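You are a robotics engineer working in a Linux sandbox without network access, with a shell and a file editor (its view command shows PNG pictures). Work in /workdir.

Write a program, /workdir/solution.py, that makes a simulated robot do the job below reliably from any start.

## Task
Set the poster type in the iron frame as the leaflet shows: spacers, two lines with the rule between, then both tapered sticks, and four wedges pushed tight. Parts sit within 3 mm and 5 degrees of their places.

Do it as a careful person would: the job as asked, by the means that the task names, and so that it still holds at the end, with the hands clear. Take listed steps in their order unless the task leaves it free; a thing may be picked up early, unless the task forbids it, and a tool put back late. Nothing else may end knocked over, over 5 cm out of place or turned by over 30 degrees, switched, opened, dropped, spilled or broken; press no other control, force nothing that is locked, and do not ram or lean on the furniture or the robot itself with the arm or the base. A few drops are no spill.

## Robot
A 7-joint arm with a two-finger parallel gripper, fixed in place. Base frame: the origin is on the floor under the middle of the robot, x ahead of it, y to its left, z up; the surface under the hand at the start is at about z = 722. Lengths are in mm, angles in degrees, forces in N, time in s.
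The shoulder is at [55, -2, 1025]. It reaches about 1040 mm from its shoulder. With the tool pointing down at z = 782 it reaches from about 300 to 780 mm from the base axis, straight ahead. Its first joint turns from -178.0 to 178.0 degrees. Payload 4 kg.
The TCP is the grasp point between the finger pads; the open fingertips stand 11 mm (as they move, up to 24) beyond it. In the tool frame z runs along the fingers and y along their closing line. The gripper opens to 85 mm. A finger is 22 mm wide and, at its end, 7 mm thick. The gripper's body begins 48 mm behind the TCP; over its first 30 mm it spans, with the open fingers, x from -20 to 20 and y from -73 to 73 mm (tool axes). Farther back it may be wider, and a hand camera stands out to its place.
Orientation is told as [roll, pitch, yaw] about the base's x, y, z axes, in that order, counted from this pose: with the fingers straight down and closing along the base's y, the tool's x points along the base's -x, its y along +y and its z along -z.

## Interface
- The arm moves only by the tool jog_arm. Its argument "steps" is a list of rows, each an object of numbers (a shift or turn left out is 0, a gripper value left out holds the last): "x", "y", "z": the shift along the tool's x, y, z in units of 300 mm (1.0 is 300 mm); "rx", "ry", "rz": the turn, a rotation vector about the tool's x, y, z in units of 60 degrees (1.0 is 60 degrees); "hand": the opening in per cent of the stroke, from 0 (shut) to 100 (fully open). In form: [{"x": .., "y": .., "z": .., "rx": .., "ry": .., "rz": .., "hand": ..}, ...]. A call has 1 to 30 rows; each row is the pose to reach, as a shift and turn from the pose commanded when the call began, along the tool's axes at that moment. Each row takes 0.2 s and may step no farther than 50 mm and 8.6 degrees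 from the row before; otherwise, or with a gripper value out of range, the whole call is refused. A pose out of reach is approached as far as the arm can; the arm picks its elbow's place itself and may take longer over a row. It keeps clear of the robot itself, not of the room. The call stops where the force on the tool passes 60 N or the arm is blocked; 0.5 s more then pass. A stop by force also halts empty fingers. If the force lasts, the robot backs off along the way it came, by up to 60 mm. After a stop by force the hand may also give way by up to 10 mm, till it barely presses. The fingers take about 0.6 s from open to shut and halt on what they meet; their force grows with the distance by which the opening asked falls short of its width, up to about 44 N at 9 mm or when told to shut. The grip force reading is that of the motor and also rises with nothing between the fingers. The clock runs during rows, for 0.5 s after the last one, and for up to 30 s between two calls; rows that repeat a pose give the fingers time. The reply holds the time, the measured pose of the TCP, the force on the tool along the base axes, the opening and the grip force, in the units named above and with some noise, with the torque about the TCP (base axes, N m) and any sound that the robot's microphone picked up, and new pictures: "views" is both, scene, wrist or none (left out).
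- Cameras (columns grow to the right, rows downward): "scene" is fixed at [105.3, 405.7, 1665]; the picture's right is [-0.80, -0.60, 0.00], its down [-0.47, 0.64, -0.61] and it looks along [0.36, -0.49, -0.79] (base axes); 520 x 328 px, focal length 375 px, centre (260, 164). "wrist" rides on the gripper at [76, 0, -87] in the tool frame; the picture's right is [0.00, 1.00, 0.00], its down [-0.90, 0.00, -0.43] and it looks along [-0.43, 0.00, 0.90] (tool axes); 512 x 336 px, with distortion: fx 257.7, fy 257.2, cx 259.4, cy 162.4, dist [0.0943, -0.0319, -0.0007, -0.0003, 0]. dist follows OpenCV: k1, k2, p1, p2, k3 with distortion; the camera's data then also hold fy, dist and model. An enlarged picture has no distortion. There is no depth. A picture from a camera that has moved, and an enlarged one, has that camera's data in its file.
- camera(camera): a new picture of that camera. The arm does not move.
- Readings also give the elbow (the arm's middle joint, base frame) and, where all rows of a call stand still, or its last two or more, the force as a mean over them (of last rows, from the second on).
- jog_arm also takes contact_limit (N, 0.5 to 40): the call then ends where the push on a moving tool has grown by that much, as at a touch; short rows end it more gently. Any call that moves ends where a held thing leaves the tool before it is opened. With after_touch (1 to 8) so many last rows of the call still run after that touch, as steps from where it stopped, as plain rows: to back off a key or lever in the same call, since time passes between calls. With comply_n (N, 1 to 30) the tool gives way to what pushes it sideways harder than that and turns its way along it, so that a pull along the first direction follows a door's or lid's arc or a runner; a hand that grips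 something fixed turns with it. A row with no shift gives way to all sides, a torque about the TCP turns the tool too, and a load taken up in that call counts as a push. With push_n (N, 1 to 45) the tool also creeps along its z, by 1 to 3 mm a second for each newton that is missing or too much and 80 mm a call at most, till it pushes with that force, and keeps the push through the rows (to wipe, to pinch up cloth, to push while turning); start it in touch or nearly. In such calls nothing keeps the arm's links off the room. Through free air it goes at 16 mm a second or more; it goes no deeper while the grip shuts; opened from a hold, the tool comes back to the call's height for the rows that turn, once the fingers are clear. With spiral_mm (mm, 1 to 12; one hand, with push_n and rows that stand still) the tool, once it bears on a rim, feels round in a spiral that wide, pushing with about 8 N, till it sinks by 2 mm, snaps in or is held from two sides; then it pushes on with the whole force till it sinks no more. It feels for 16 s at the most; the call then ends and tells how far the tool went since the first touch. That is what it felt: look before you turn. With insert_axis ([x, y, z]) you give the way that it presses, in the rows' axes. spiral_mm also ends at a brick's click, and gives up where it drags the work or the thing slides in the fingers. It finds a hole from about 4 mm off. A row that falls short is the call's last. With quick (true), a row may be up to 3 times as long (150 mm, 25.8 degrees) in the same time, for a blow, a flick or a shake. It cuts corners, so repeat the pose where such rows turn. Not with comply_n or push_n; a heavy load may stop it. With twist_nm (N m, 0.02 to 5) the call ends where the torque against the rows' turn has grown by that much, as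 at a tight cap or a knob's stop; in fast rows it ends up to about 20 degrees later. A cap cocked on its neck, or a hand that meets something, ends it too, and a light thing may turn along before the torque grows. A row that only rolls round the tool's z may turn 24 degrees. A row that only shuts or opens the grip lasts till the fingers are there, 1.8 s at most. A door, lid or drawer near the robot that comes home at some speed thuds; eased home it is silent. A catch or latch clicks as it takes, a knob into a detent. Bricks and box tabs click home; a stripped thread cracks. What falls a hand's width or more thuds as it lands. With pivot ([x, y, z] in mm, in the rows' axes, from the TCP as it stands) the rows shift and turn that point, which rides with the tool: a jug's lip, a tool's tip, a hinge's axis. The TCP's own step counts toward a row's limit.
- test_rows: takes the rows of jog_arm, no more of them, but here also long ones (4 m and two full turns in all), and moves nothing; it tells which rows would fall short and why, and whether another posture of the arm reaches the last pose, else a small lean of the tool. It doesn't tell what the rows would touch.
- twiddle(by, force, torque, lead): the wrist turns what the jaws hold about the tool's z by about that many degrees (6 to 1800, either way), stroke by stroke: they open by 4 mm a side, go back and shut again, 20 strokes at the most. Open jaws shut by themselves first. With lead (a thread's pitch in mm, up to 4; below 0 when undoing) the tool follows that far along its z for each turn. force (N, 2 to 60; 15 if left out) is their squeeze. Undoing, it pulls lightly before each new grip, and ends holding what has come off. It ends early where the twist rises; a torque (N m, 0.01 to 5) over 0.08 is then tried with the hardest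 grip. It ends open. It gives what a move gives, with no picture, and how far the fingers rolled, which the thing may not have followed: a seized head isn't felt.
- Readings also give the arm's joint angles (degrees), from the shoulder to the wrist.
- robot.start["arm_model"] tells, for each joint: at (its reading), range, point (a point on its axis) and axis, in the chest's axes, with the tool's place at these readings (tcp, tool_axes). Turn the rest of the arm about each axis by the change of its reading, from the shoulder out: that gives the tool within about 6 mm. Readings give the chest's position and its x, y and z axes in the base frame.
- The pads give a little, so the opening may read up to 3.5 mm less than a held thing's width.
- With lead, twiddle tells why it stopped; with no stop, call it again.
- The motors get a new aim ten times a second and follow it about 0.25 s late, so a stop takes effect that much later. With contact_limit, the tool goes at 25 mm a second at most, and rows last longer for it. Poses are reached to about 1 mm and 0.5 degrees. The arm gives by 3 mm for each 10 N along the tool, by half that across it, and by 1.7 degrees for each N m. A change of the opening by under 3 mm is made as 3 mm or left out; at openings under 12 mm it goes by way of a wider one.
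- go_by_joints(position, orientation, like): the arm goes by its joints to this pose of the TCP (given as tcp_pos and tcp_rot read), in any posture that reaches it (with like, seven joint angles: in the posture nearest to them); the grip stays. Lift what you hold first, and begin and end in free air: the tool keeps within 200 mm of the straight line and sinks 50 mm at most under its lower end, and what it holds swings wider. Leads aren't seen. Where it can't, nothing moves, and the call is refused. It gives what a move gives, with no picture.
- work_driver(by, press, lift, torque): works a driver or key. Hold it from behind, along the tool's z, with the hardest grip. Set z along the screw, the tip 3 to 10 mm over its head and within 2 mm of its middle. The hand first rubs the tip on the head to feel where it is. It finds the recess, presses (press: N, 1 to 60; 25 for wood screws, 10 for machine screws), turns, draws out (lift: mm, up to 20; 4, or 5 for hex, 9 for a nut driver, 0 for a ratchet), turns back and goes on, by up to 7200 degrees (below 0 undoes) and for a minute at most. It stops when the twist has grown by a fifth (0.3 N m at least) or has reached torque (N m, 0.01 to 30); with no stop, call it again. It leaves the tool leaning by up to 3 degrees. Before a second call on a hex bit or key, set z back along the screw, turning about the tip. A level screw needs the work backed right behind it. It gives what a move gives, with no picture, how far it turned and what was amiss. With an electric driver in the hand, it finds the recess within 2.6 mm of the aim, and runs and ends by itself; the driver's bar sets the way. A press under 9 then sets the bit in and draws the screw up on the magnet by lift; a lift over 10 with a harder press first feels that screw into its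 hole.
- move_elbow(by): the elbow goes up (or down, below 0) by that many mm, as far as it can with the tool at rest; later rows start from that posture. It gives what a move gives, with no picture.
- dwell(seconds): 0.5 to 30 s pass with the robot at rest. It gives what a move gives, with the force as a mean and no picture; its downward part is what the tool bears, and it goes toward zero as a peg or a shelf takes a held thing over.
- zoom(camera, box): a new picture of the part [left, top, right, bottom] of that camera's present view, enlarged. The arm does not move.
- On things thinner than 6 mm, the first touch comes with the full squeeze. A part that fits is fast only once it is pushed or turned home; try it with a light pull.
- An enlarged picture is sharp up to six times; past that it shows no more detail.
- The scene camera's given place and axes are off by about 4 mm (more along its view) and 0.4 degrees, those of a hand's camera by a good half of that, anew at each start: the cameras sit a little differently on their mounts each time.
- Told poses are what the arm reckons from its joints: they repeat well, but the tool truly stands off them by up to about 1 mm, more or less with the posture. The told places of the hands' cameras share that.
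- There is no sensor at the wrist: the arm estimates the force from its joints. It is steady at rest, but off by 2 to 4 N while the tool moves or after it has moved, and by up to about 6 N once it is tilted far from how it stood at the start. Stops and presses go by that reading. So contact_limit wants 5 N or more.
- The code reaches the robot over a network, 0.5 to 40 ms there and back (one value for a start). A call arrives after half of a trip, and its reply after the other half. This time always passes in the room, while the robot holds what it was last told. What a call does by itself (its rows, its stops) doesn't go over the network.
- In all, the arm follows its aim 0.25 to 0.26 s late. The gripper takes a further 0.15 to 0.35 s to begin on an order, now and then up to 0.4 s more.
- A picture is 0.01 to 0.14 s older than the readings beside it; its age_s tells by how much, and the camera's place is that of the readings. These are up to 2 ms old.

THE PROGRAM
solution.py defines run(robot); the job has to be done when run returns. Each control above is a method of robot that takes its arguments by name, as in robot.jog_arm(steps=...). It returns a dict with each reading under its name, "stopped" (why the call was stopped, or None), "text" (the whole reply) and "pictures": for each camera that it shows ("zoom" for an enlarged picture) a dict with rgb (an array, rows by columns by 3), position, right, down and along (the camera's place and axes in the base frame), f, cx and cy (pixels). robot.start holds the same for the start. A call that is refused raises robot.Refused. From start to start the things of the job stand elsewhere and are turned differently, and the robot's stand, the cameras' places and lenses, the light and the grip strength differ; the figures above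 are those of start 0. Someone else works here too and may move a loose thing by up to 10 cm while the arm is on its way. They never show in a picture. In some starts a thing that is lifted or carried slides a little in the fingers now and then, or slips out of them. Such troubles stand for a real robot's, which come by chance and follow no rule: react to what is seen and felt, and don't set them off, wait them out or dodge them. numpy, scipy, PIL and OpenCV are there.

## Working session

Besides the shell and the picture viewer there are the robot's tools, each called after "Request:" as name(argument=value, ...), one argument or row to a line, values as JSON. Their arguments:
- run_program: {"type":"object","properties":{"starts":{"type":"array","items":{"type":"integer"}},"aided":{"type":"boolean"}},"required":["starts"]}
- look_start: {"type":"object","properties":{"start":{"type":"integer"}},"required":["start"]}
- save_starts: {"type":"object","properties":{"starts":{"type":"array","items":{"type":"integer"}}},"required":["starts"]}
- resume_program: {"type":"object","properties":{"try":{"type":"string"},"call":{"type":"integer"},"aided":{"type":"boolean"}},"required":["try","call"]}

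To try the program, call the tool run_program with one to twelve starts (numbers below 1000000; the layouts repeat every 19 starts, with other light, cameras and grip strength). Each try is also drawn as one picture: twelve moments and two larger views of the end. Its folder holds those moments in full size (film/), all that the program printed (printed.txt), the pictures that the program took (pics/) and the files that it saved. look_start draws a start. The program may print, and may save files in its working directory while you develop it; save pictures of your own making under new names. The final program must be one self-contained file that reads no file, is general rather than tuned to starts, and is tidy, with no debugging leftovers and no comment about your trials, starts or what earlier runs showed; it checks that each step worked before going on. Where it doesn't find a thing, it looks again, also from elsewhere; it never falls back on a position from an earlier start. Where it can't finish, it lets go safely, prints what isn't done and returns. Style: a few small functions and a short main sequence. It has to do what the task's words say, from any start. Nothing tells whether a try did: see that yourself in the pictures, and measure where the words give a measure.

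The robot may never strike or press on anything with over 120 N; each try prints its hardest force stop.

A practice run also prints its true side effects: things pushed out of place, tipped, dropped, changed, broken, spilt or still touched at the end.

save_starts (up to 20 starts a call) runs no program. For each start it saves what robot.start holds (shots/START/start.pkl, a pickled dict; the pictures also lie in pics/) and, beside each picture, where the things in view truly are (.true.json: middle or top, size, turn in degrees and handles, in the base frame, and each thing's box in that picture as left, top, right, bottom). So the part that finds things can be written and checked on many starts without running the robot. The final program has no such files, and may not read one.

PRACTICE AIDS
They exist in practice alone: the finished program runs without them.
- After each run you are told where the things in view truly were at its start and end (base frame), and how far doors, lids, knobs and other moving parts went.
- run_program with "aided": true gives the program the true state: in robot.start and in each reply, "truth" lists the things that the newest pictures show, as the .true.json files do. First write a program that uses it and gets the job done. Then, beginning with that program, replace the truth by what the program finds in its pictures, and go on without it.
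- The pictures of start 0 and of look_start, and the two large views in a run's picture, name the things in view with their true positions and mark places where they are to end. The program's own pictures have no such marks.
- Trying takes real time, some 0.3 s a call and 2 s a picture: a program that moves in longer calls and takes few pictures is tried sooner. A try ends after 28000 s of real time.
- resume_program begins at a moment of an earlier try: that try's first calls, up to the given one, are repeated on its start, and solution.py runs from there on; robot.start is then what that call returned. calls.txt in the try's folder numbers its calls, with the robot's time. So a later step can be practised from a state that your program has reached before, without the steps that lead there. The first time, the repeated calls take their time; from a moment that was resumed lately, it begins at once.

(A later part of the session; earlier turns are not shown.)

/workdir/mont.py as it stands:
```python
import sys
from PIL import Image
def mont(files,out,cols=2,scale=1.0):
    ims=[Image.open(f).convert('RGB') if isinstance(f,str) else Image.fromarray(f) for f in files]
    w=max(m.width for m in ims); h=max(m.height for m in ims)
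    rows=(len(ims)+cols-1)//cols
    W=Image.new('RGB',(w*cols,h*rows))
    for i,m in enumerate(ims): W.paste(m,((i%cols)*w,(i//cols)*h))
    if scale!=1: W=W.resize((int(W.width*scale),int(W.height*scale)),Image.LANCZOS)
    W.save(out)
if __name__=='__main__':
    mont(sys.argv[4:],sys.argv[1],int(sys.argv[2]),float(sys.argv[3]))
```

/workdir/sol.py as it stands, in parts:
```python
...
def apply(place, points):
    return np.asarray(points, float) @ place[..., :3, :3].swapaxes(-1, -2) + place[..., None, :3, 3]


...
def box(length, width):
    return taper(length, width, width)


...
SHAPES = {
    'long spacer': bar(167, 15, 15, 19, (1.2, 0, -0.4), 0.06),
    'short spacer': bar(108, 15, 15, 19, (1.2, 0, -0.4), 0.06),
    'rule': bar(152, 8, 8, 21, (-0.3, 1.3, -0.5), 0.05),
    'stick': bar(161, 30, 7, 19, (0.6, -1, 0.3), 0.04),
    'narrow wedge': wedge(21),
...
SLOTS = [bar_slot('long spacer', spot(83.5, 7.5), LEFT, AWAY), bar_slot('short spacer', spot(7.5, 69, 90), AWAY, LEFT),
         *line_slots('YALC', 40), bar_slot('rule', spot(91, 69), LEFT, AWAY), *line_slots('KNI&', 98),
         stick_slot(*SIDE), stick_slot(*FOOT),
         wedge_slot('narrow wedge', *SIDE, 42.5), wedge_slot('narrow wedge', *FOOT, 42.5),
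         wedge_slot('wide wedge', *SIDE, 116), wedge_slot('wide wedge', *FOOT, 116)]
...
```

```bash
cd /workdir && cat src/b_geometry.py src/c_shapes.py src/d_vision.py
```

```text
# ---------------------------------------------------------------- geometry

LEFT, AWAY, UP = np.diag([-1.0, 1, 1])
QUARTER_TURNS = np.tile(np.eye(4), (24, 1, 1))
QUARTER_TURNS[:, :3, :3] = Rotation.create_group('O').as_matrix().round()


def pose(x=0, y=0, z=0, yaw=0, pitch=0, roll=0):
    return poses(np.array([[x, y, z, yaw, pitch, roll]], float))[0]


def poses(rows):
    result = np.tile(np.eye(4), (len(rows), 1, 1))
    result[:, :3, :3] = Rotation.from_euler('ZYX', rows[:, 3:], degrees=True).as_matrix()
    result[:, :3, 3] = rows[:, :3]
    return result


def numbers(place):
    """x, y, z, yaw, pitch and roll of a pose."""
    return np.r_[place[:3, 3], Rotation.from_matrix(place[:3, :3]).as_euler('ZYX', degrees=True)]


def apply(place, points):
    return np.asarray(points, float) @ place[..., :3, :3].swapaxes(-1, -2) + place[..., None, :3, 3]


def between(first, second):
    """The second pose in the axes of the first."""
    return np.linalg.inv(first) @ second


def heading(place):
    """The yaw that is left of a pose once its lean is undone."""
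    return np.degrees(np.arctan2(place[1, 0] - place[0, 1], place[0, 0] + place[1, 1]))


def lean(place):
    """The turn about a level axis that takes the upright to a pose's z, as a rotation vector."""
    return Rotation.from_matrix((place @ pose(yaw=-heading(place)))[:3, :3]).as_rotvec(degrees=True)


def tilt(place):
    return np.degrees(np.arccos(np.clip(place[2, 2], -1, 1)))


def shifted(place, shift):
    return pose(*shift) @ place


def apart(first, second):
    return np.linalg.norm(first[:3, 3] - second[:3, 3])


def alike(first, second):
    return apart(first, second) < 12 and np.trace(first[:3, :3].T @ second[:3, :3]) > 1 + 2 * np.cos(np.radians(12))


def taper(length, wide, narrow):
    """Outline along x, with the narrow end at +x."""
    return np.array([[-length, -wide], [length, -narrow], [length, narrow], [-length, wide]]) / 2


def box(length, width):
    return taper(length, width, width)


def circle(radius, x=0, y=0):
    angles = np.radians(np.arange(0, 360, 15))
    return np.c_[x + radius * np.cos(angles), y + radius * np.sin(angles)]


def rim(outline, z, gap=2.0, least=1):
    """Points along an outline at height z, each with the normal to the right of its way."""
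    rows = []
    for start, way in zip(outline, np.roll(outline, -1, 0) - outline):
        length = np.linalg.norm(way)
        count = max(least, round(length / gap))
        rows += [[*start + way * (i + 1) / (count + 1), z, way[1] / length, -way[0] / length, 0] for i in range(count)]
    return rows


def clearance(points, things):
    """Distance of each point from the nearest of the (shape, pose) pairs; under 0 inside one."""
    gaps = [(apply(np.linalg.inv(place), points) @ shape.faces[:, :3].T + shape.faces[:, 3]).max(-1)
            for shape, place in things]
    return np.min(gaps + [np.full(np.shape(points)[:-1], 1e3)], 0)


# ---------------------------------------------------------------- the things

class Shape:
    """What a thing looks like from above.

    patches: (outlines, shade) pairs, painted in turn; channel: the mix of log red, green and blue that they refer to;
    faint: contrast in that channel that counts as noise; marks: outlines with the brighter side on their left.
    """

    def __init__(self, outline, height, patches, channel, faint, yaws, marks=(), plain=True):
        self.outline, self.height, self.patches = outline, height, patches
        self.channel, self.faint, self.yaws = channel, faint, yaws
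        if outline is not None:
            self.corners = np.array([[x, y, z] for z in (0, height) for x, y in outline])
            self.faces = ConvexHull(self.corners).equations
        edges = [row + [1] for mark in marks for row in rim(mark, height)]
        edges += [row + [0] for z in (height, 0) if plain for row in rim(outline, z, 4.0, 14)]
        self.edges = np.array(edges)


def letter(width, face):
    glyph = [np.array([corner.split(',') for corner in loop.split()], float) for loop in face.split('/')]
    patches = [([box(width + 1, 51)], 0), (glyph, 1)]
    return Shape(box(width, 50), 23, patches, (1.2, 0, -0.3), 0.15, range(0, 360, 10), glyph, False)


def bar(length, wide, narrow, height, channel, faint):
    outline = taper(length, wide, narrow)
    patches = [([taper(length + 16, wide + 16, narrow + 16)], 0), ([outline], 1)]
    return Shape(outline, height, patches, channel, faint, range(0, 180 if wide == narrow else 360, 3))


def wedge(wide):
    outline, arrow = taper(42, wide, wide - 6), np.array([[-8, -6], [-8, 6], [12, 0]])
    patches = [([taper(54, wide + 12, wide + 6)], 0.6), ([outline], 1), ([arrow], -0.2)]
    return Shape(outline, 19, patches, (-0.5, 1.5, -0.5), 0.05, range(0, 360, 10), [arrow])


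SHAPES = {
    'long spacer': bar(167, 15, 15, 19, (1.2, 0, -0.4), 0.06),
    'short spacer': bar(108, 15, 15, 19, (1.2, 0, -0.4), 0.06),
    'rule': bar(152, 8, 8, 21, (-0.3, 1.3, -0.5), 0.05),
    'stick': bar(161, 30, 7, 19, (0.6, -1, 0.3), 0.04),
    'narrow wedge': wedge(21),
    'wide wedge': wedge(32),
    'Y': letter(40, '-9.3,-22.7 9.3,-22.7 9.3,-13 6.8,-13 6.8,-7 16.2,12.8 18.1,12.8 18.1,22.7 -.5,22.7 -.5,12.8 '
                    '1.2,12.8 -1.7,4.9 -4.9,12.8 -2.9,12.8 -2.9,22.7 -18.2,22.7 -18.2,12.8 -16.2,12.8 -7.1,-7 '
                    '-7.1,-13 -9.3,-13'),
    'A': letter(43, '-19.6,-22.7 .2,-22.7 .2,-13 -2.6,-13 -1.8,-8.7 4,-8.7 5,-13 2.3,-13 2.3,-22.7 19.7,-22.7 19.7,-13 '
                    '17.9,-13 9.1,22.7 -9,22.7 -17.8,-13 -19.6,-13 / -1,-2 1.1,8 3.4,-2'),
    'L': letter(31, '-13.7,-22.7 13.7,-22.7 13.7,-13 11.6,-13 11.6,12.8 13.7,12.8 13.7,22.7 -5.1,22.7 -5.1,12.8 '
                    '-1,12.8 -1,-12.6 -4.6,-12.6 -4.6,-7.5 -13.7,-7.5'),
    'C': letter(38, '-17.3,-18.5 -11.5,-21.7 -3,-22.9 5.5,-21.7 11,-18.5 15.3,-12.5 17.2,-4.5 17.2,4.5 15.3,12.5 11,18.5 '
                    '5.5,21.7 -3,22.9 -11.5,21.7 -17.3,18.5 -17.3,4.3 -5.2,4.3 -4.9,10.5 -2,12.5 1.3,10.5 1.3,-10.5 '
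                    '-2,-12.5 -4.9,-10.5 -5.2,-3.8 -17.3,-3.8'),
    'K': letter(36, '-16.2,-22.7 -4.9,-22.7 1,-4.8 2.5,-6.5 2.5,-13 .6,-13 .6,-22.7 16.2,-22.7 16.2,-13 14.2,-13 '
                    '14.2,12.8 16.2,12.8 16.2,22.7 .8,22.7 .8,12.8 2.6,12.8 2.6,6 -3.4,12.8 -.9,12.8 -.9,22.7 '
                    '-16.2,22.7 -16.2,12.8 -14.1,12.8 -7.4,5 -14.3,-13 -16.2,-13'),
    'N': letter(46, '-19,-22.7 -5.6,-22.7 7.8,3 7.8,-13 5.4,-13 5.4,-22.7 21.3,-22.7 21.3,-13 18.8,-13 18.8,12.8 '
                    '21.3,12.8 21.3,22.7 3.9,22.7 -7.9,0 -7.9,12.8 -5.6,12.8 -5.6,22.7 -21.3,22.7 -21.3,12.8 -19,12.8'),
    'I': letter(21, '-8.7,-22.7 8.7,-22.7 8.7,-13 6.5,-13 6.5,13 8.7,13 8.7,22.7 -8.7,22.7 -8.7,13 -6.5,13 -6.5,-13 '
                    '-8.7,-13'),
    '&': letter(49, '-16.2,-21.8 -11.5,-19.2 -4,-22.2 7,-22.8 15.5,-20.7 20.7,-16.6 22.9,-9.5 20.7,-3.2 15,1 19.6,6 '
                    '20.8,12 17.7,18.6 11.5,21.7 3,23 -5.5,22.3 -14.1,18.9 -14.1,7.6 -2.5,7.6 -1,11.5 3,12.3 5.2,9.8 '
                    '3,6.7 -7.6,-1 -7.6,2.5 -21.6,2.5 -21.6,-6.8 -17.7,-8 -22.9,-12.8 / -2,-11.5 4.5,-6.3 7.2,-9 5,-12.3'),
}
STICK_END = Shape(None, 19, None, None, None, None, (), False)
STICK_END.edges = np.array([[-80.5, y, 19, -1, 0, 0, 1] for y in range(-11, 12, 2)], float)
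RIVETS = np.array([[x, y, 13.5] for x in (-113, 113) for y in (-91, 91)])
RIVET = Shape(None, 0, None, None, None, None, [circle(4.5)], False)
FRAME = Shape(box(275, 228), 12, [([box(260, 215)], 1), ([box(242, 198)], 0), ([box(206, 162)], 1),
                                  ([circle(4.5, x, y) for x, y, _ in RIVETS], 1)], (0, 0.3, 0.7), 0.1, range(0, 180, 3))
LEAFLET = Shape(box(420, 200) + [0, 100], 270, [([box(480, 28)], 0), ([box(420, 14) + [0, 7]], 1)],
                (-1, 0, 1), 0.05, range(-25, 26), (), False)
LEAFLET.faces = ConvexHull([[x, y, z] for x in (-210, 210) for y, z in ((0, 0), (90, 280), (200, 0))]).equations
LEAFLET.height = 0
STONE = Shape(box(275, 228), 24, None, None, None, None)
WALLS = [Shape(outline, 12, None, None, None, None)
         for side in (-1, 1) for outline in (box(242, 16) + [0, 91 * side], box(16, 198) + [113 * side, 0])]
STRIPS = ('long spacer', 'short spacer', 'rule')

# ---------------------------------------------------------------- seeing

def told_place(data):
    return np.r_[np.column_stack([data[key] for key in ('right', 'down', 'along', 'position')]), [[0, 0, 0, 1]]]


class Picture:
    """A picture of the scene camera, or of the one that sits at `mount` on the hand."""

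    def __init__(self, data, hand=None, mount=None):
        self.hand = hand
        self.place = told_place(data) if hand is None else hand @ mount
        self.lens = np.zeros(5) if data.get('dist') is None else data['dist']
        self.focal = np.array([data['f'], data.get('fy') or data['f']])
        self.centre = np.array([data['cx'], data['cy']]) - 0.5
        self.image = cv2.GaussianBlur(data['rgb'].astype(np.float32), (0, 0), 0.6)

    def slopes(self, points):
        local = (points - self.place[:3, 3]) @ self.place[:3, :3]
        return np.clip(local[..., :2] / np.maximum(local[..., 2:], 1), -1.2, 1.2)

    def pixels(self, points):
        x, y = np.moveaxis(self.slopes(points), -1, 0)
        k1, k2, p1, p2, k3 = self.lens
        r2 = x * x + y * y
        gain = 1 + r2 * (k1 + r2 * (k2 + r2 * k3))
        bent = [x * gain + 2 * p1 * x * y + p2 * (r2 + 2 * x * x), y * gain + 2 * p2 * x * y + p1 * (r2 + 2 * y * y)]
        return (np.stack(bent, -1) * self.focal + self.centre).astype(np.float32)

    def colours(self, points):
        return cv2.remap(self.image, self.pixels(points), None, cv2.INTER_CUBIC, borderMode=cv2.BORDER_REPLICATE)

    def worth(self, points):
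        """How well the points show: best from straight above, not at all past the border or behind open fingers."""
        pixels = self.pixels(points)
        inside = np.minimum(pixels, self.image.shape[1::-1] - pixels).min(-1) / 25
        if self.hand is not None:
            x, y = np.moveaxis(self.slopes(points), -1, 0)
            inside = np.minimum(inside, np.maximum(0.3 - abs(x), 0.12 + 0.8 * np.maximum(abs(x) - 0.47, 0) - y) * 12)
        sight = self.place[:3, 3] - points
        return np.clip(inside, 0, 1) * (sight[..., 2] / np.linalg.norm(sight, axis=-1)) ** 8


def logs(colours):
    return np.log(np.maximum(colours, 0) + 20).astype(np.float32)


def top_view(pictures, centre, size, grain):
    """The pictures laid onto the level plane of a pose: the cells' places, their log colours and which were seen."""
    x, y = np.meshgrid(*[np.arange(-side / 2, side / 2 + grain, grain) for side in size])
    points = apply(centre, np.dstack([x, y, 0 * x]))
    weights = [picture.worth(points)[..., None] + 1e-9 for picture in pictures]
    colours = sum(w * picture.colours(points) for w, picture in zip(weights, pictures)) / sum(weights)
    return points, logs(colours), sum(weights)[..., 0] > 1e-5


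def stencil(shape, yaw, grain):
    """The shape's shades, turned by yaw, and the share of each cell that it covers."""
    half = int(np.linalg.norm(shape.patches[0][0][0], axis=1).max() / grain) + 1
    layers = np.zeros((8 * half + 4, 8 * half + 4, 2), np.float32)
    for outlines, shade in shape.patches:
        corners = [(outline @ pose(yaw=yaw)[:2, :2].T / grain + half) * 4 + 1.5 for outline in outlines]
        cv2.fillPoly(layers, [np.int32(c * 16) for c in corners], (shade, 1), shift=4)
    shades, cover = cv2.split(cv2.resize(layers, (2 * half + 1,) * 2, interpolation=cv2.INTER_AREA))
    return shades / np.maximum(cover, 1e-6), cover / cover.sum()


def match(pictures, shape, centre, size, grain=2.0, yaws=None, count=1, taken=()):
    """The best (score, pose) pairs of a shape that stands on the plane of `centre`, by normalised correlation."""
    half = len(stencil(shape, 0, grain)[0]) // 2
    points, colours, seen = top_view(pictures, centre @ pose(z=shape.height), np.add(size, 2 * half * grain), grain)
    seen[:half] = seen[-half:] = seen[:, :half] = seen[:, -half:] = False
    image = colours @ np.float32(shape.channel)
    image -= image.mean()
    best, best_yaw = np.zeros(image.shape), np.zeros(image.shape)
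    for yaw in shape.yaws if yaws is None else yaws:
        shades, cover = stencil(shape, yaw, grain)
        shades -= (shades * cover).sum()
        shades /= np.sqrt((shades ** 2 * cover).sum())
        variance = cv2.filter2D(image ** 2, -1, cover) - cv2.filter2D(image, -1, cover) ** 2
        score = seen * cv2.filter2D(image, -1, shades * cover) / np.sqrt(abs(variance) + shape.faint ** 2)
        best_yaw[score > best] = yaw
        best = np.maximum(best, score)
    best[clearance(points - [0, 0, shape.height], taken) < 6] = 0
    found = []
    for _ in range(count):
        cell = np.unravel_index(best.argmax(), best.shape)
        found.append((best[cell], pose(*points[cell][:2], centre[2, 3], numbers(centre)[3] + best_yaw[cell])))
        best[np.linalg.norm(points - points[cell], axis=-1) < 25] = 0
    return found


def edge_scores(picture, shape, places, reach):
    """Mean contrast across the shape's edges, for each of the poses."""
    points, normals, signed = shape.edges[:, :3], shape.edges[:, 3:6], shape.edges[:, 6]
    eye = apply(np.linalg.inv(places[0]), [picture.place[:3, 3]])
    shown = (points[:, 2] > 0) | (((eye - points) * normals).sum(1) > 12)
    points, normals, signed = points[shown], normals[shown], signed[shown]
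    step = (picture.colours(apply(places, points - reach * normals))
            - picture.colours(apply(places, points + reach * normals)))
    contrast = np.where(signed, step[..., 0], np.sqrt((step ** 2).mean(-1)))
    return (contrast / (abs(contrast) + 30)).mean(-1)


def fit(picture, shape, guess, spread):
    """Score and pose where the edges fit best; spread is the doubt in x, y, z, yaw, pitch and roll."""
    random = np.random.default_rng(0)
    pixel = np.linalg.norm(picture.place[:3, 3] - guess[:3, 3]) / picture.focal[0]
    spread = np.r_[spread, np.zeros(6 - len(spread))]
    trials = random.uniform(-1, 1, (900, 6)) * spread
    for scale in 0.7 ** np.arange(9):
        scores = edge_scores(picture, shape, guess @ poses(trials), max(pixel, 1.5 * scale))
        leaders = trials[np.argsort(-scores)[:20]]
        mixes = leaders[random.integers(20, size=(3, 300))]
        trials = np.r_[leaders, mixes[0] + 0.5 * (mixes[1] - mixes[2]) + random.normal(0, 0.1 * scale, (300, 6)) * spread]
    return scores.max(), guess @ pose(*leaders[0])


def calibrate(sightings, mount, frame):
    """The hand camera's true mount and the frame's pose, from (picture, rivet, point where it seemed to be)."""
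    def errors(values):
        rivets, misses = apply(frame @ pose(*values[6:8], 0, values[8]), RIVETS), []
        for picture, rivet, point in sightings:
            local = apply(np.linalg.inv(picture.hand @ mount @ pose(*values[:6])), [rivets[rivet]])[0]
            misses += list(local[:2] - picture.slopes(point) * local[2])
        return np.r_[misses, 0.05 * values[:6]]

    result = least_squares(errors, np.zeros(9), loss='soft_l1', f_scale=0.4)
    return mount @ pose(*result.x[:6]), frame @ pose(*result.x[6:8], 0, result.x[8]), np.sqrt(np.mean(result.fun ** 2))
```

```bash
cd /workdir && cat src/d_z_search.py src/z_debug.py; cat t_ev.py; ls runs | tail -30
```

```text
# ---------------------------------------------------------------- seeing a part that has fallen

# Mean log colour, red against green and green against blue.
TINT_MIX = np.array([[1 / 3, 1, 0], [1 / 3, -1, 1], [1 / 3, 0, -1]], np.float32)
TINTS = {'spacer': (5.25, 0.2, 0.37), 'rule': (4.6, 0.25, 1.0), 'stick': (4.4, 0.57, 0.55), 'wedge': (5.2, 0.2, 0.7)}
DARK_WOOD = (4.1, 0.25, 0.3)
RANDOM = np.random.default_rng(0)


class Solid:
    """A part's body, about its middle: points on its edges, each with the normals of the two faces that meet there."""

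    def __init__(self, kind):
        shape = SHAPES[kind]
        height = 20 if len(kind) == 1 else 22 if kind == 'rule' else shape.height
        sides = [row[3:] for row in rim(shape.outline, 0, 1e3)]
        edges = [row + [0, 0, up] for up in (-1, 1) for row in rim(shape.outline, up * height / 2, 22, 3)]
        edges += [[*corner, up * height / 6, *sides[i - 1], *sides[i]] for i, corner in enumerate(shape.outline) for up in (-1, 1)]
        self.edges, self.foot = np.array(edges), pose(z=-height / 2)
        self.size, self.normals = np.ptp(self.edges[:, :3], axis=0), np.r_[sides, [UP, -UP]]
        self.points = np.unique(np.r_[self.edges[:, :3], self.edges[:, :3] * [0.8, 0, 1]], axis=0)
        self.marks = shape.edges[shape.edges[:, 6] > 0][::3 if len(kind) == 1 else 1, :6] - [0, 0, height / 2, 0, 0, 0]
        self.tint = np.float32(TINTS.get(kind.split()[-1], DARK_WOOD))

    def likeness(self, colours):
        offsets = (colours @ TINT_MIX - self.tint) / np.float32([0.45, 0.14, 0.3])
        return np.exp(-0.5 * (offsets ** 2).sum(-1))

    def slope(self, places):
        """How far the poses are from lying flat on any face."""
        return np.degrees(np.arccos(np.minimum(-(places[..., 2, :3] @ self.normals.T).min(-1), 1)))

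    def flat(self, places):
        """The poses tipped onto their lowest faces."""
        faces = self.normals[(places[:, 2, :3] @ self.normals.T).argmin(1)]
        turns = np.cross(np.einsum('nij,nj->ni', places[:, :3, :3], faces), -UP)
        places = places.copy()
        places[:, :3, :3] = Rotation.from_rotvec(turns).as_matrix() @ places[:, :3, :3]
        return places


SOLIDS = {kind: Solid(kind) for kind in SHAPES}


def relief(cells, things):
    """How high the things stand over each of the points."""
    heights = np.zeros(cells.shape[:-1])
    for shape, place in things:
        rise = shape.faces[:, :3] @ place[2, :3] + 1e-6
        levels = -(apply(np.linalg.inv(place), cells) @ shape.faces[:, :3].T + shape.faces[:, 3]) / rise
        top, bottom = levels[..., rise > 0].min(-1), levels[..., rise < 0].max(-1)
        heights = np.maximum(heights, top * (top > bottom))
    return heights


class Ground:
    """The heights of the table and of the things on it, around a pose on the table. The first thing is the stone."""

    def __init__(self, centre, things):
        self.corner = centre[:3, 3] - [300, 300, 0]
        cells = self.corner + np.moveaxis(np.mgrid[:600:2, :600:2, :1], 0, -1)[:, :, 0]
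        floor, tops = (relief(cells, some) + centre[2, 3] for some in (things[:1], things))
        self.maps = np.array([cv2.erode(tops, np.ones((3, 3))), cv2.dilate(tops, np.ones((7, 7))), floor])

    def under(self, solid, places):
        """The heights of a part's points, and under each the ground's least and greatest height and the floor's."""
        points = apply(places, solid.points)
        x, y, _ = np.moveaxis(np.clip((points - self.corner) / 2 + 0.5, 0, 299).astype(int), -1, 0)
        return points[..., 2], *self.maps[:, x, y]

    def lay(self, solid, places):
        """The poses brought down to the ground."""
        z, low, _, _ = self.under(solid, places)
        places[:, 2, 3] -= (z - low).min(-1)
        return places

    def unlikely(self, solid, places):
        """A penalty for poses that are sunk in, that are off the floor, or that lean; most where the ground is even."""
        z, low, high, floor = self.under(solid, places)
        sunk, lifted, even = -(z - low).min(-1), (z - floor).min(-1), high.max(-1) - low.min(-1) < 3
        return (0.04 * np.maximum(sunk - 1, 0) + np.interp(lifted, (3, 20, 35, 50), (0, 0.15, 0.17, 1))
                + np.interp(solid.slope(places), (0, 5, 20), (0, 0.03, 0.03)) * (1 + 4 * even))


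def contour_scores(picture, solid, places, reach):
    """For each pose: how well the part's edges show, in its colour, and what share of its contour is in view."""
    points = apply(places, solid.edges[:, :3])
    sight = picture.place[:3, 3] - points
    sight /= np.linalg.norm(sight, axis=-1, keepdims=True)
    first, second = (solid.edges[:, i:i + 3] @ places[:, :3, :3].swapaxes(1, 2) for i in (3, 6))
    a, b = (sight * first).sum(-1), (sight * second).sum(-1)
    length = np.hypot(a, b) + 1e-6
    outward = (second * a[..., None] - first * b[..., None]) * (reach * np.sign(a - b) / length)[..., None]
    inner, outer = logs(picture.colours(points - outward)), logs(picture.colours(points + outward))
    step, like = np.sqrt(((inner - outer) ** 2).mean(-1)), solid.likeness(inner)
    contrast = step / (step + 0.25)
    contour, crease = length * (a * b < 0), length * (np.minimum(a, b) > 0)
    scores = contour * (contrast * (1 + like) / 2 + (like - solid.likeness(outer)) / 4) + crease * (contrast - 0.1) / 2
    seen = np.minimum(100 * picture.worth(points), 1) / (contour.sum(1, keepdims=True) + 1e-6)
    return (scores * seen).sum(1), (contour * seen).sum(1)


def mark_scores(picture, solid, places, reach):
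    """For each pose: how well the letter or the arrow shows, where it faces the camera."""
    if not len(solid.marks):
        return 0
    sight = picture.place[:3, 3] - places[:, :3, 3]
    facing = np.clip(3 * (sight * places[:, :3, 2]).sum(1) / np.linalg.norm(sight, axis=1) - 0.15, 0, 1)
    inner, outer = (picture.colours(apply(places, solid.marks[:, :3] + way * solid.marks[:, 3:])) for way in (-reach, reach))
    step = (inner - outer)[..., 0]
    return facing * ((step / (abs(step) + 30)).mean(1) - 0.1)


def pose_scores(pictures, solid, ground, places, reach):
    if len(places) > 4000:
        return np.concatenate([pose_scores(pictures, solid, ground, half, reach) for half in np.array_split(places, 2)])
    contours, seen = np.sum([contour_scores(picture, solid, places, reach) for picture in pictures], 0)
    marks = sum(mark_scores(picture, solid, places, reach) for picture in pictures)
    return (contours + 0.7 * marks) / (seen + 0.5) - ground.unlikely(solid, places)


def offspring(solid, ground, places, count, scale):
    """For each pose, itself and count - 1 others near it; some laid flat, some turned onto another side."""
    length, total = solid.size.max(), len(places) * count
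    steps = RANDOM.normal(0, scale, (total, 6)) * [3 + length / 40, 3, 3, 400 / length, 400 / length, 10]
    trials = np.repeat(places, count, 0) @ poses(steps * (RANDOM.random((total, 6)) < 0.5))
    twins = QUARTER_TURNS[np.ptp(abs(QUARTER_TURNS[:, :3, :3]) @ solid.size - solid.size, axis=1) < 10]
    turned, flat = RANDOM.random((2, total)) < 0.3
    trials[turned] = trials[turned] @ RANDOM.choice(twins, turned.sum())
    trials[flat] = ground.lay(solid, solid.flat(trials[flat]))
    trials[::count] = places
    return trials


def search(pictures, kind, guess, doubt, ground):
    """Score and pose of a part that lies anyhow, about `doubt` from the guess."""
    solid, count = SOLIDS[kind], 60000
    middle = guess @ np.linalg.inv(solid.foot)
    pictures = sorted(pictures, key=lambda picture: -picture.worth(middle[:3, 3]))[:5]
    rows = np.c_[middle[:3, 3] + doubt * RANDOM.standard_t(4, (count, 3)), RANDOM.uniform(0, 360, count),
                 RANDOM.normal(0, 20, (count, 2)) * (RANDOM.random((count, 1)) < 0.5)]
    places = np.r_[ground.lay(solid, poses(rows) @ RANDOM.choice(QUARTER_TURNS, count)),
                   offspring(solid, ground, middle[None], 3000, 2)]
    scores = pose_scores(pictures, solid, ground, places, 4)
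    for step, scale in enumerate(0.78 ** np.arange(12)):
        kept = max(6, int(400 * 0.6 ** step))
        count = (8000 if step < 5 else 3000) // kept
        trials = offspring(solid, ground, places[np.argsort(-scores)[:kept]], count, scale)
        scores = pose_scores(pictures, solid, ground, trials, max(1.0, 3.5 * scale)).reshape(kept, count)
        places, scores = trials[count * np.arange(kept) + scores.argmax(1)], scores.max(1)
    best = places[scores.argmax()]
    if best[2, 2] < 0 and not len(solid.marks):
        best = best @ pose(roll=180)
    return scores.max(), best @ solid.foot

# ======== development logging (not part of the final program)
import pickle as _pk, traceback as _tb, time as _tm
import warnings; warnings.filterwarnings('ignore', 'Gimbal')
np.set_printoptions(suppress=True, precision=1, linewidth=250)
_LOG = []; _PICS = []; _S = {'n': 0, 'stack': [], 'shop': None}
def _log(*a): _LOG.append('  ' * len(_S['stack']) + ' '.join(str(x) for x in a))
def _fr(p):
    sh = _S['shop']
    return numbers(between(sh.frame, p) if sh is not None and sh.frame is not None else p)
def _show(x):
    if isinstance(x, np.ndarray) and x.shape == (4, 4): return str(_fr(x))
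    if isinstance(x, Slot): return x.kind
    if isinstance(x, Part): return f'{x.kind}{_fr(x.place)}{x.sure}'
    if isinstance(x, Grip): return f'Grip({_fr(x.hand)} held={numbers(x.held)} w={x.width:.1f} o={x.opening:.0f} {x.final} up={x.rest[2,:3].round()})'
    if isinstance(x, (list, tuple)): return '[' + ','.join(_show(y) for y in x[:6]) + ']'
    if isinstance(x, (float, np.floating)): return '%.2f' % x
    if isinstance(x, (str, int, np.ndarray, bool)) or x is None: return str(x)
    return ''
def _trace(name, args=True):
    if name not in globals(): return
    f = globals()[name]
    def g(*a, **k):
        if a and isinstance(a[0], Shop): _S['shop'] = a[0]
        _log('>', name, *[_show(x) for x in a if args]); _S['stack'].append(name)
        try: r = f(*a, **k)
        except Exception as e:
            _S['stack'].pop(); _log('!', name, repr(e)); raise
        _S['stack'].pop()
        if r is not None: _log('<', name, _show(r))
        if name == 'inspect': _log('  miss', *[f'{SLOTS[i].kind[:4]}{np.r_[-miss(a[0], i)[:2], numbers(between(a[0].frame @ SLOTS[i].home, a[0].placed[i]))[3]]}' for i in a[0].placed], 'scores', *[int(100*v) for v in a[0].scores.values()])
        if name == 'survey': _log('  loose', *[f'{p.kind}{_fr(p.place)[[0,1,3]]}{"" if p.sure else "?"}' for p in a[0].loose], 'leaflet', _fr(a[0].leaflet))
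        if name == 'push': _log('  felt', miss(a[0], a[1])[:2])
        return r
    globals()[name] = g
for _n in 'find_frame feel_floor measure_frame survey approach take check_hold check_ridge put_aside put_in push inspect set_part tighten free_hand examine trace search seat pinch drive bites lock_up'.split(): _trace(_n, _n not in ('bites','pinch'))
_trace('calibrate', False)
class _Spy:
    def __init__(s, robot): s._r = robot; s.start = robot.start; s.Refused = robot.Refused
    def __getattr__(s, name):
        def call(**k):
            r = getattr(s._r, name)(**k); _S['n'] += 1
            h = pose(*r['tcp_pos'], *r['tcp_rot'][::-1]) if 'tcp_pos' in r else None
            if name == 'camera':
                sh = _S['shop']
                _PICS.append(dict(n=_S['n'], stack=list(_S['stack']), data=r['pictures'][k['camera']], truth=r.get('truth'), hand=_S.get('h'), load=sh and sh.load and sh.load.held.copy(), placed=sh and dict(sh.placed),
                                  loose=sh and [(p.kind, p.place, p.sure) for p in sh.loose], leaflet=sh and sh.leaflet, frame=sh and sh.frame, mount=sh and sh.arm.mount))
                _log(f"#{_S['n']} pic {len(_PICS) - 1}")
            else:
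                _S['h'] = h
                extra = [f'{a}={b}' for a, b in r.items() if a.startswith('out of') or 'sound' in a or 'heard' in a]
                _log(f"#{_S['n']} t={r['clock']:.0f} {name[:4]}{len(k.get('steps', []))} {k.get('contact_limit', '')}", _fr(h), 'F', r.get('mean force', r['wrist_force']),
                     'w', r['width'], r['grasp_force'], 'j3', r['joint angles'][2], 'j7', r['joint angles'][6], 'e', int(r['elbow'][2]), (r['stopped'] or '').replace('the force on the tool changed by as much as was asked', 'TOUCH@').split('@')[0], *extra)
            return r
        return call
_run = run
def run(robot):
    t0 = _tm.time()
    try: _run(_Spy(robot))
    except Exception: print(_tb.format_exc()[-700:])
    sh = _S['shop']
    print('calls', _S['n'], 'pics', len(_PICS), 'real', int(_tm.time() - t0))
    open('log.txt', 'w').write('\n'.join(_LOG))
    _pk.dump(dict(pics=_PICS, frame=sh.frame, placed=sh.placed, leaflet=sh.leaflet, mount=sh.arm.mount), open('keep.pkl', 'wb'))
from common import *
def final(run):
    d=load(run); F=d['frame']; T={}
    for p in d['pics'][-1:]:
        for q in p['truth'] or []:
            k=kind(q['name'])
            if k not in SHAPES: continue
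            pl=between(F,tpose(q)); i=min((i for i,s in enumerate(SLOTS) if s.kind==k),key=lambda i:apart(SLOTS[i].home,pl))
            T[i]=(pl[:3,3]-SLOTS[i].home[:3,3],(heading(between(SLOTS[i].home,pl))+(90 if k in STRIPS+('I',) else 180))%(180 if k in STRIPS+('I',) else 360)-(90 if k in STRIPS+('I',) else 180),q['tilt'])
    return T
for run in sorted(glob.glob('runs/'+sys.argv[1]+'*')):
    T=final(run[5:]); off=np.median([T[i][0] for i in T if i<11],0)
    print(run[5:],len(T),'off',off.round(1),'type max %.1f'%max(np.linalg.norm(T[i][0]-off) for i in T if i<11),'locks',*['%d:%.1f'%(i,np.linalg.norm(T[i][0]-off)) for i in sorted(T) if i>10],'yaw %.1f'%max(abs(v[1]) for v in T.values()),'tilt',max(v[2] for v in T.values()))
017_start106
017_start107
017_start108
017_start109
017_start110
017_start111
018_start112
018_start113
018_start114
018_start115
018_start116
018_start117
019_start118
019_start119
019_start120
019_start121
019_start122
019_start123
020_start124
020_start125
020_start126
020_start127
020_start128
020_start129
020_start130
020_start131
020_start132
020_start133
020_start134
020_start135
```

```bash
cd /workdir && ls runs/006_start0/pics | head -20; cat common.py; cat t_leaf.py; python -c "
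from PIL import Image
for n in (2,3,4):
    print(Image.open('runs/006_start0/pics/%03d_zoom.png'%n).size)"; cat runs/020_start124/printed.txt; ls runs/020_start124
```

```text
000_scene.json
000_scene.png
000_wrist.json
000_wrist.png
001_scene.json
001_scene.png
001_wrist.json
001_wrist.png
002_zoom.json
002_zoom.png
003_zoom.json
003_zoom.png
004_zoom.json
004_zoom.png
005_scene.json
005_scene.png
005_wrist.json
005_wrist.png
006_zoom.json
006_zoom.png
import pickle,time,sys,glob
from sol import *
from mont import mont
np.set_printoptions(suppress=True,precision=2,linewidth=200)
KIND={'brass rule':'rule','tapered stick':'stick','ampersand block':'&'}
def kind(n): return KIND.get(n) or (n.split()[1].upper() if n.startswith('letter') else n)
def tpose(q): return pose(q['centre'][0],q['centre'][1],q['foot_top_z'][0],q['yaw'])
def draw(p,shape,place,im=None,col=(0,255,255),scale=1):
    if im is None: im=cv2.resize(np.clip(p.image,0,255).astype('u1'),None,fx=scale,fy=scale)
    for u in p.pixels(apply(place,shape.edges[shape.edges[:,2]>0,:3])): cv2.circle(im,(int((u[0]+.5)*scale),int((u[1]+.5)*scale)),0,col,-1)
    return im
def alltruth(d):
    T=[]
    for t,r in [('',d['start'])]+d['keep']:
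        for q in r.get('truth',[]):
            k=kind(q['name'])
            if k in SHAPES and not any(k==a and np.linalg.norm(b[:2,3]-q['centre'][:2])<3 for a,b in T): T.append((k,tpose(q)))
    return T
def load(run): return pickle.load(open(f'runs/{run}/keep.pkl','rb'))
def pic_of(d,i): p=d['pics'][i]; return Picture(p['data'],p['hand'],d['mount'])
class FakeArm(Arm):
    def __init__(s,hand=None): s.shoulder=np.array([60.,0,1024.7]); s.hand=hand
def shop_of(d,i):
    p=d['pics'][i]; sh=Shop.__new__(Shop); sh.arm=FakeArm(p['hand']); sh.frame=d['frame']; sh.leaflet=p['leaflet'] if p['leaflet'] is not None else d['leaflet']
    sh.loose=list(p['loose']); sh.placed=dict(p['placed']); sh.load=None; return sh
import numpy as np,pickle,cv2,json
from geo import *
from mont import mont
from t_frame import find_frame
ims=[];F={}
for s in range(19):
    a=pickle.load(open(f'shots/{s}/start.pkl','rb'))['pictures']['scene'];b=pickle.load(open(f'shots/{s+19}/start.pkl','rb'))['pictures']['scene']
    fa,_=find_frame(a); fb,_=find_frame(b); F[s]=((fa[1]+fb[1])/2,(fa[2]+fb[2])/2,fa[3]-90)
    c,f=(a,fa) if a['along'][2]<b['along'][2] else (b,fb)
    o=ortho(c,f[1],f[2],722,1300,900,3.4,f[3]-90)
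    cv2.drawMarker(o,(o.shape[1]//2,o.shape[0]//2),(255,0,0)); cv2.putText(o,str(s),(5,20),0,.7,(255,255,0),2)
    ims.append(o)
    t=json.load(open(f'shots/{s}/pics/000_scene.true.json'))['things']
    ph=np.radians(F[s][2]); 
    print(s,F[s],' '.join('%s(%d,%d,%d)'%(q['name'].replace('letter ','')[:2],(q['centre'][0]-F[s][0])*np.sin(ph)-(q['centre'][1]-F[s][1])*np.cos(ph),(q['centre'][0]-F[s][0])*np.cos(ph)+(q['centre'][1]-F[s][1])*np.sin(ph),(q['yaw']-F[s][2]+180)%360-180) for q in t))
pickle.dump(F,open('F.pkl','wb'))
mont(ims,'v/a.png',4)
(512, 333)
(512, 333)
(512, 333)
I: the grip missed
stick: stopped in row 5: the held thing left the tool; the commanded pose is now the measured one
narrow wedge: stopped in row 5: the held thing left the tool; the commanded pose is now the measured one
done
calls 786 pics 148 real 2726
calls.txt
film
film.png
keep.pkl
log.txt
pics
printed.txt
solution.py
```

View /workdir/runs/006_start0/pics/002_zoom.png

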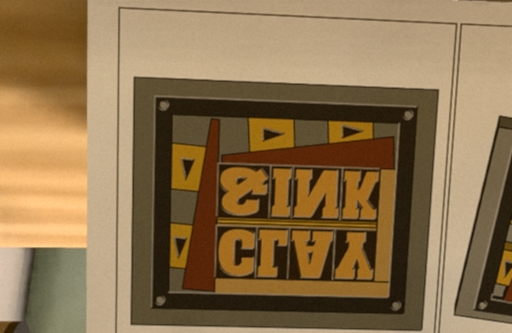

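```bash
cd /workdir && cat > t_leaf2.py <<'EOF'
from common import *
im=cv2.imread('runs/006_start0/pics/002_zoom.png')[...,::-1].copy()
# refine rivet centres
g=cv2.GaussianBlur(im.astype('f4').mean(-1),(0,0),0.5)
pts=[]
for x,y in [(164,106),(409,115),(161,300),(396,306)]:
    w=g[y-7:y+8,x-7:x+8]; m=np.clip(w-np.percentile(w,35),0,25); yy,xx=np.mgrid[-7:8,-7:8]; m=m*(xx**2+yy**2<50)
    pts.append((x+(m*xx).sum()/m.sum(),y+(m*yy).sum()/m.sum()))
print(pts)
S=4
def px(x,y): return (S*(x+140),S*(115-y))
dst=[px(113,-91),px(-113,-91),px(113,91),px(-113,91)]
H=cv2.getPerspectiveTransform(np.float32(pts),np.float32(dst))
o=cv2.warpPerspective(im,H,(280*S,230*S),flags=cv2.INTER_CUBIC)
o=np.clip(o*1.5,0,255).astype('u1')
for s in SLOTS:
    P=apply(s.home,SHAPES[s.kind].corners[4:])
    cv2.polylines(o,[np.int32([np.array(px(*p[:2]))*16 for p in P])],True,(0,255,255),1,cv2.LINE_AA,4)
cv2.polylines(o,[np.int32([px(*p) for p in box(210,166)])],True,(0,255,0),1)
cv2.imwrite('v/a.png',o[...,::-1])
EOF
python t_leaf2.py
```

```text
[(np.float64(163.6580803400435), np.float64(105.29267856755702)), (np.float64(408.18762753485083), np.float64(114.85574223348809)), (np.float64(160.21516221538178), np.float64(300.19441439596983)), (np.float64(395.9267303206575), np.float64(305.6179453855958))]
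```

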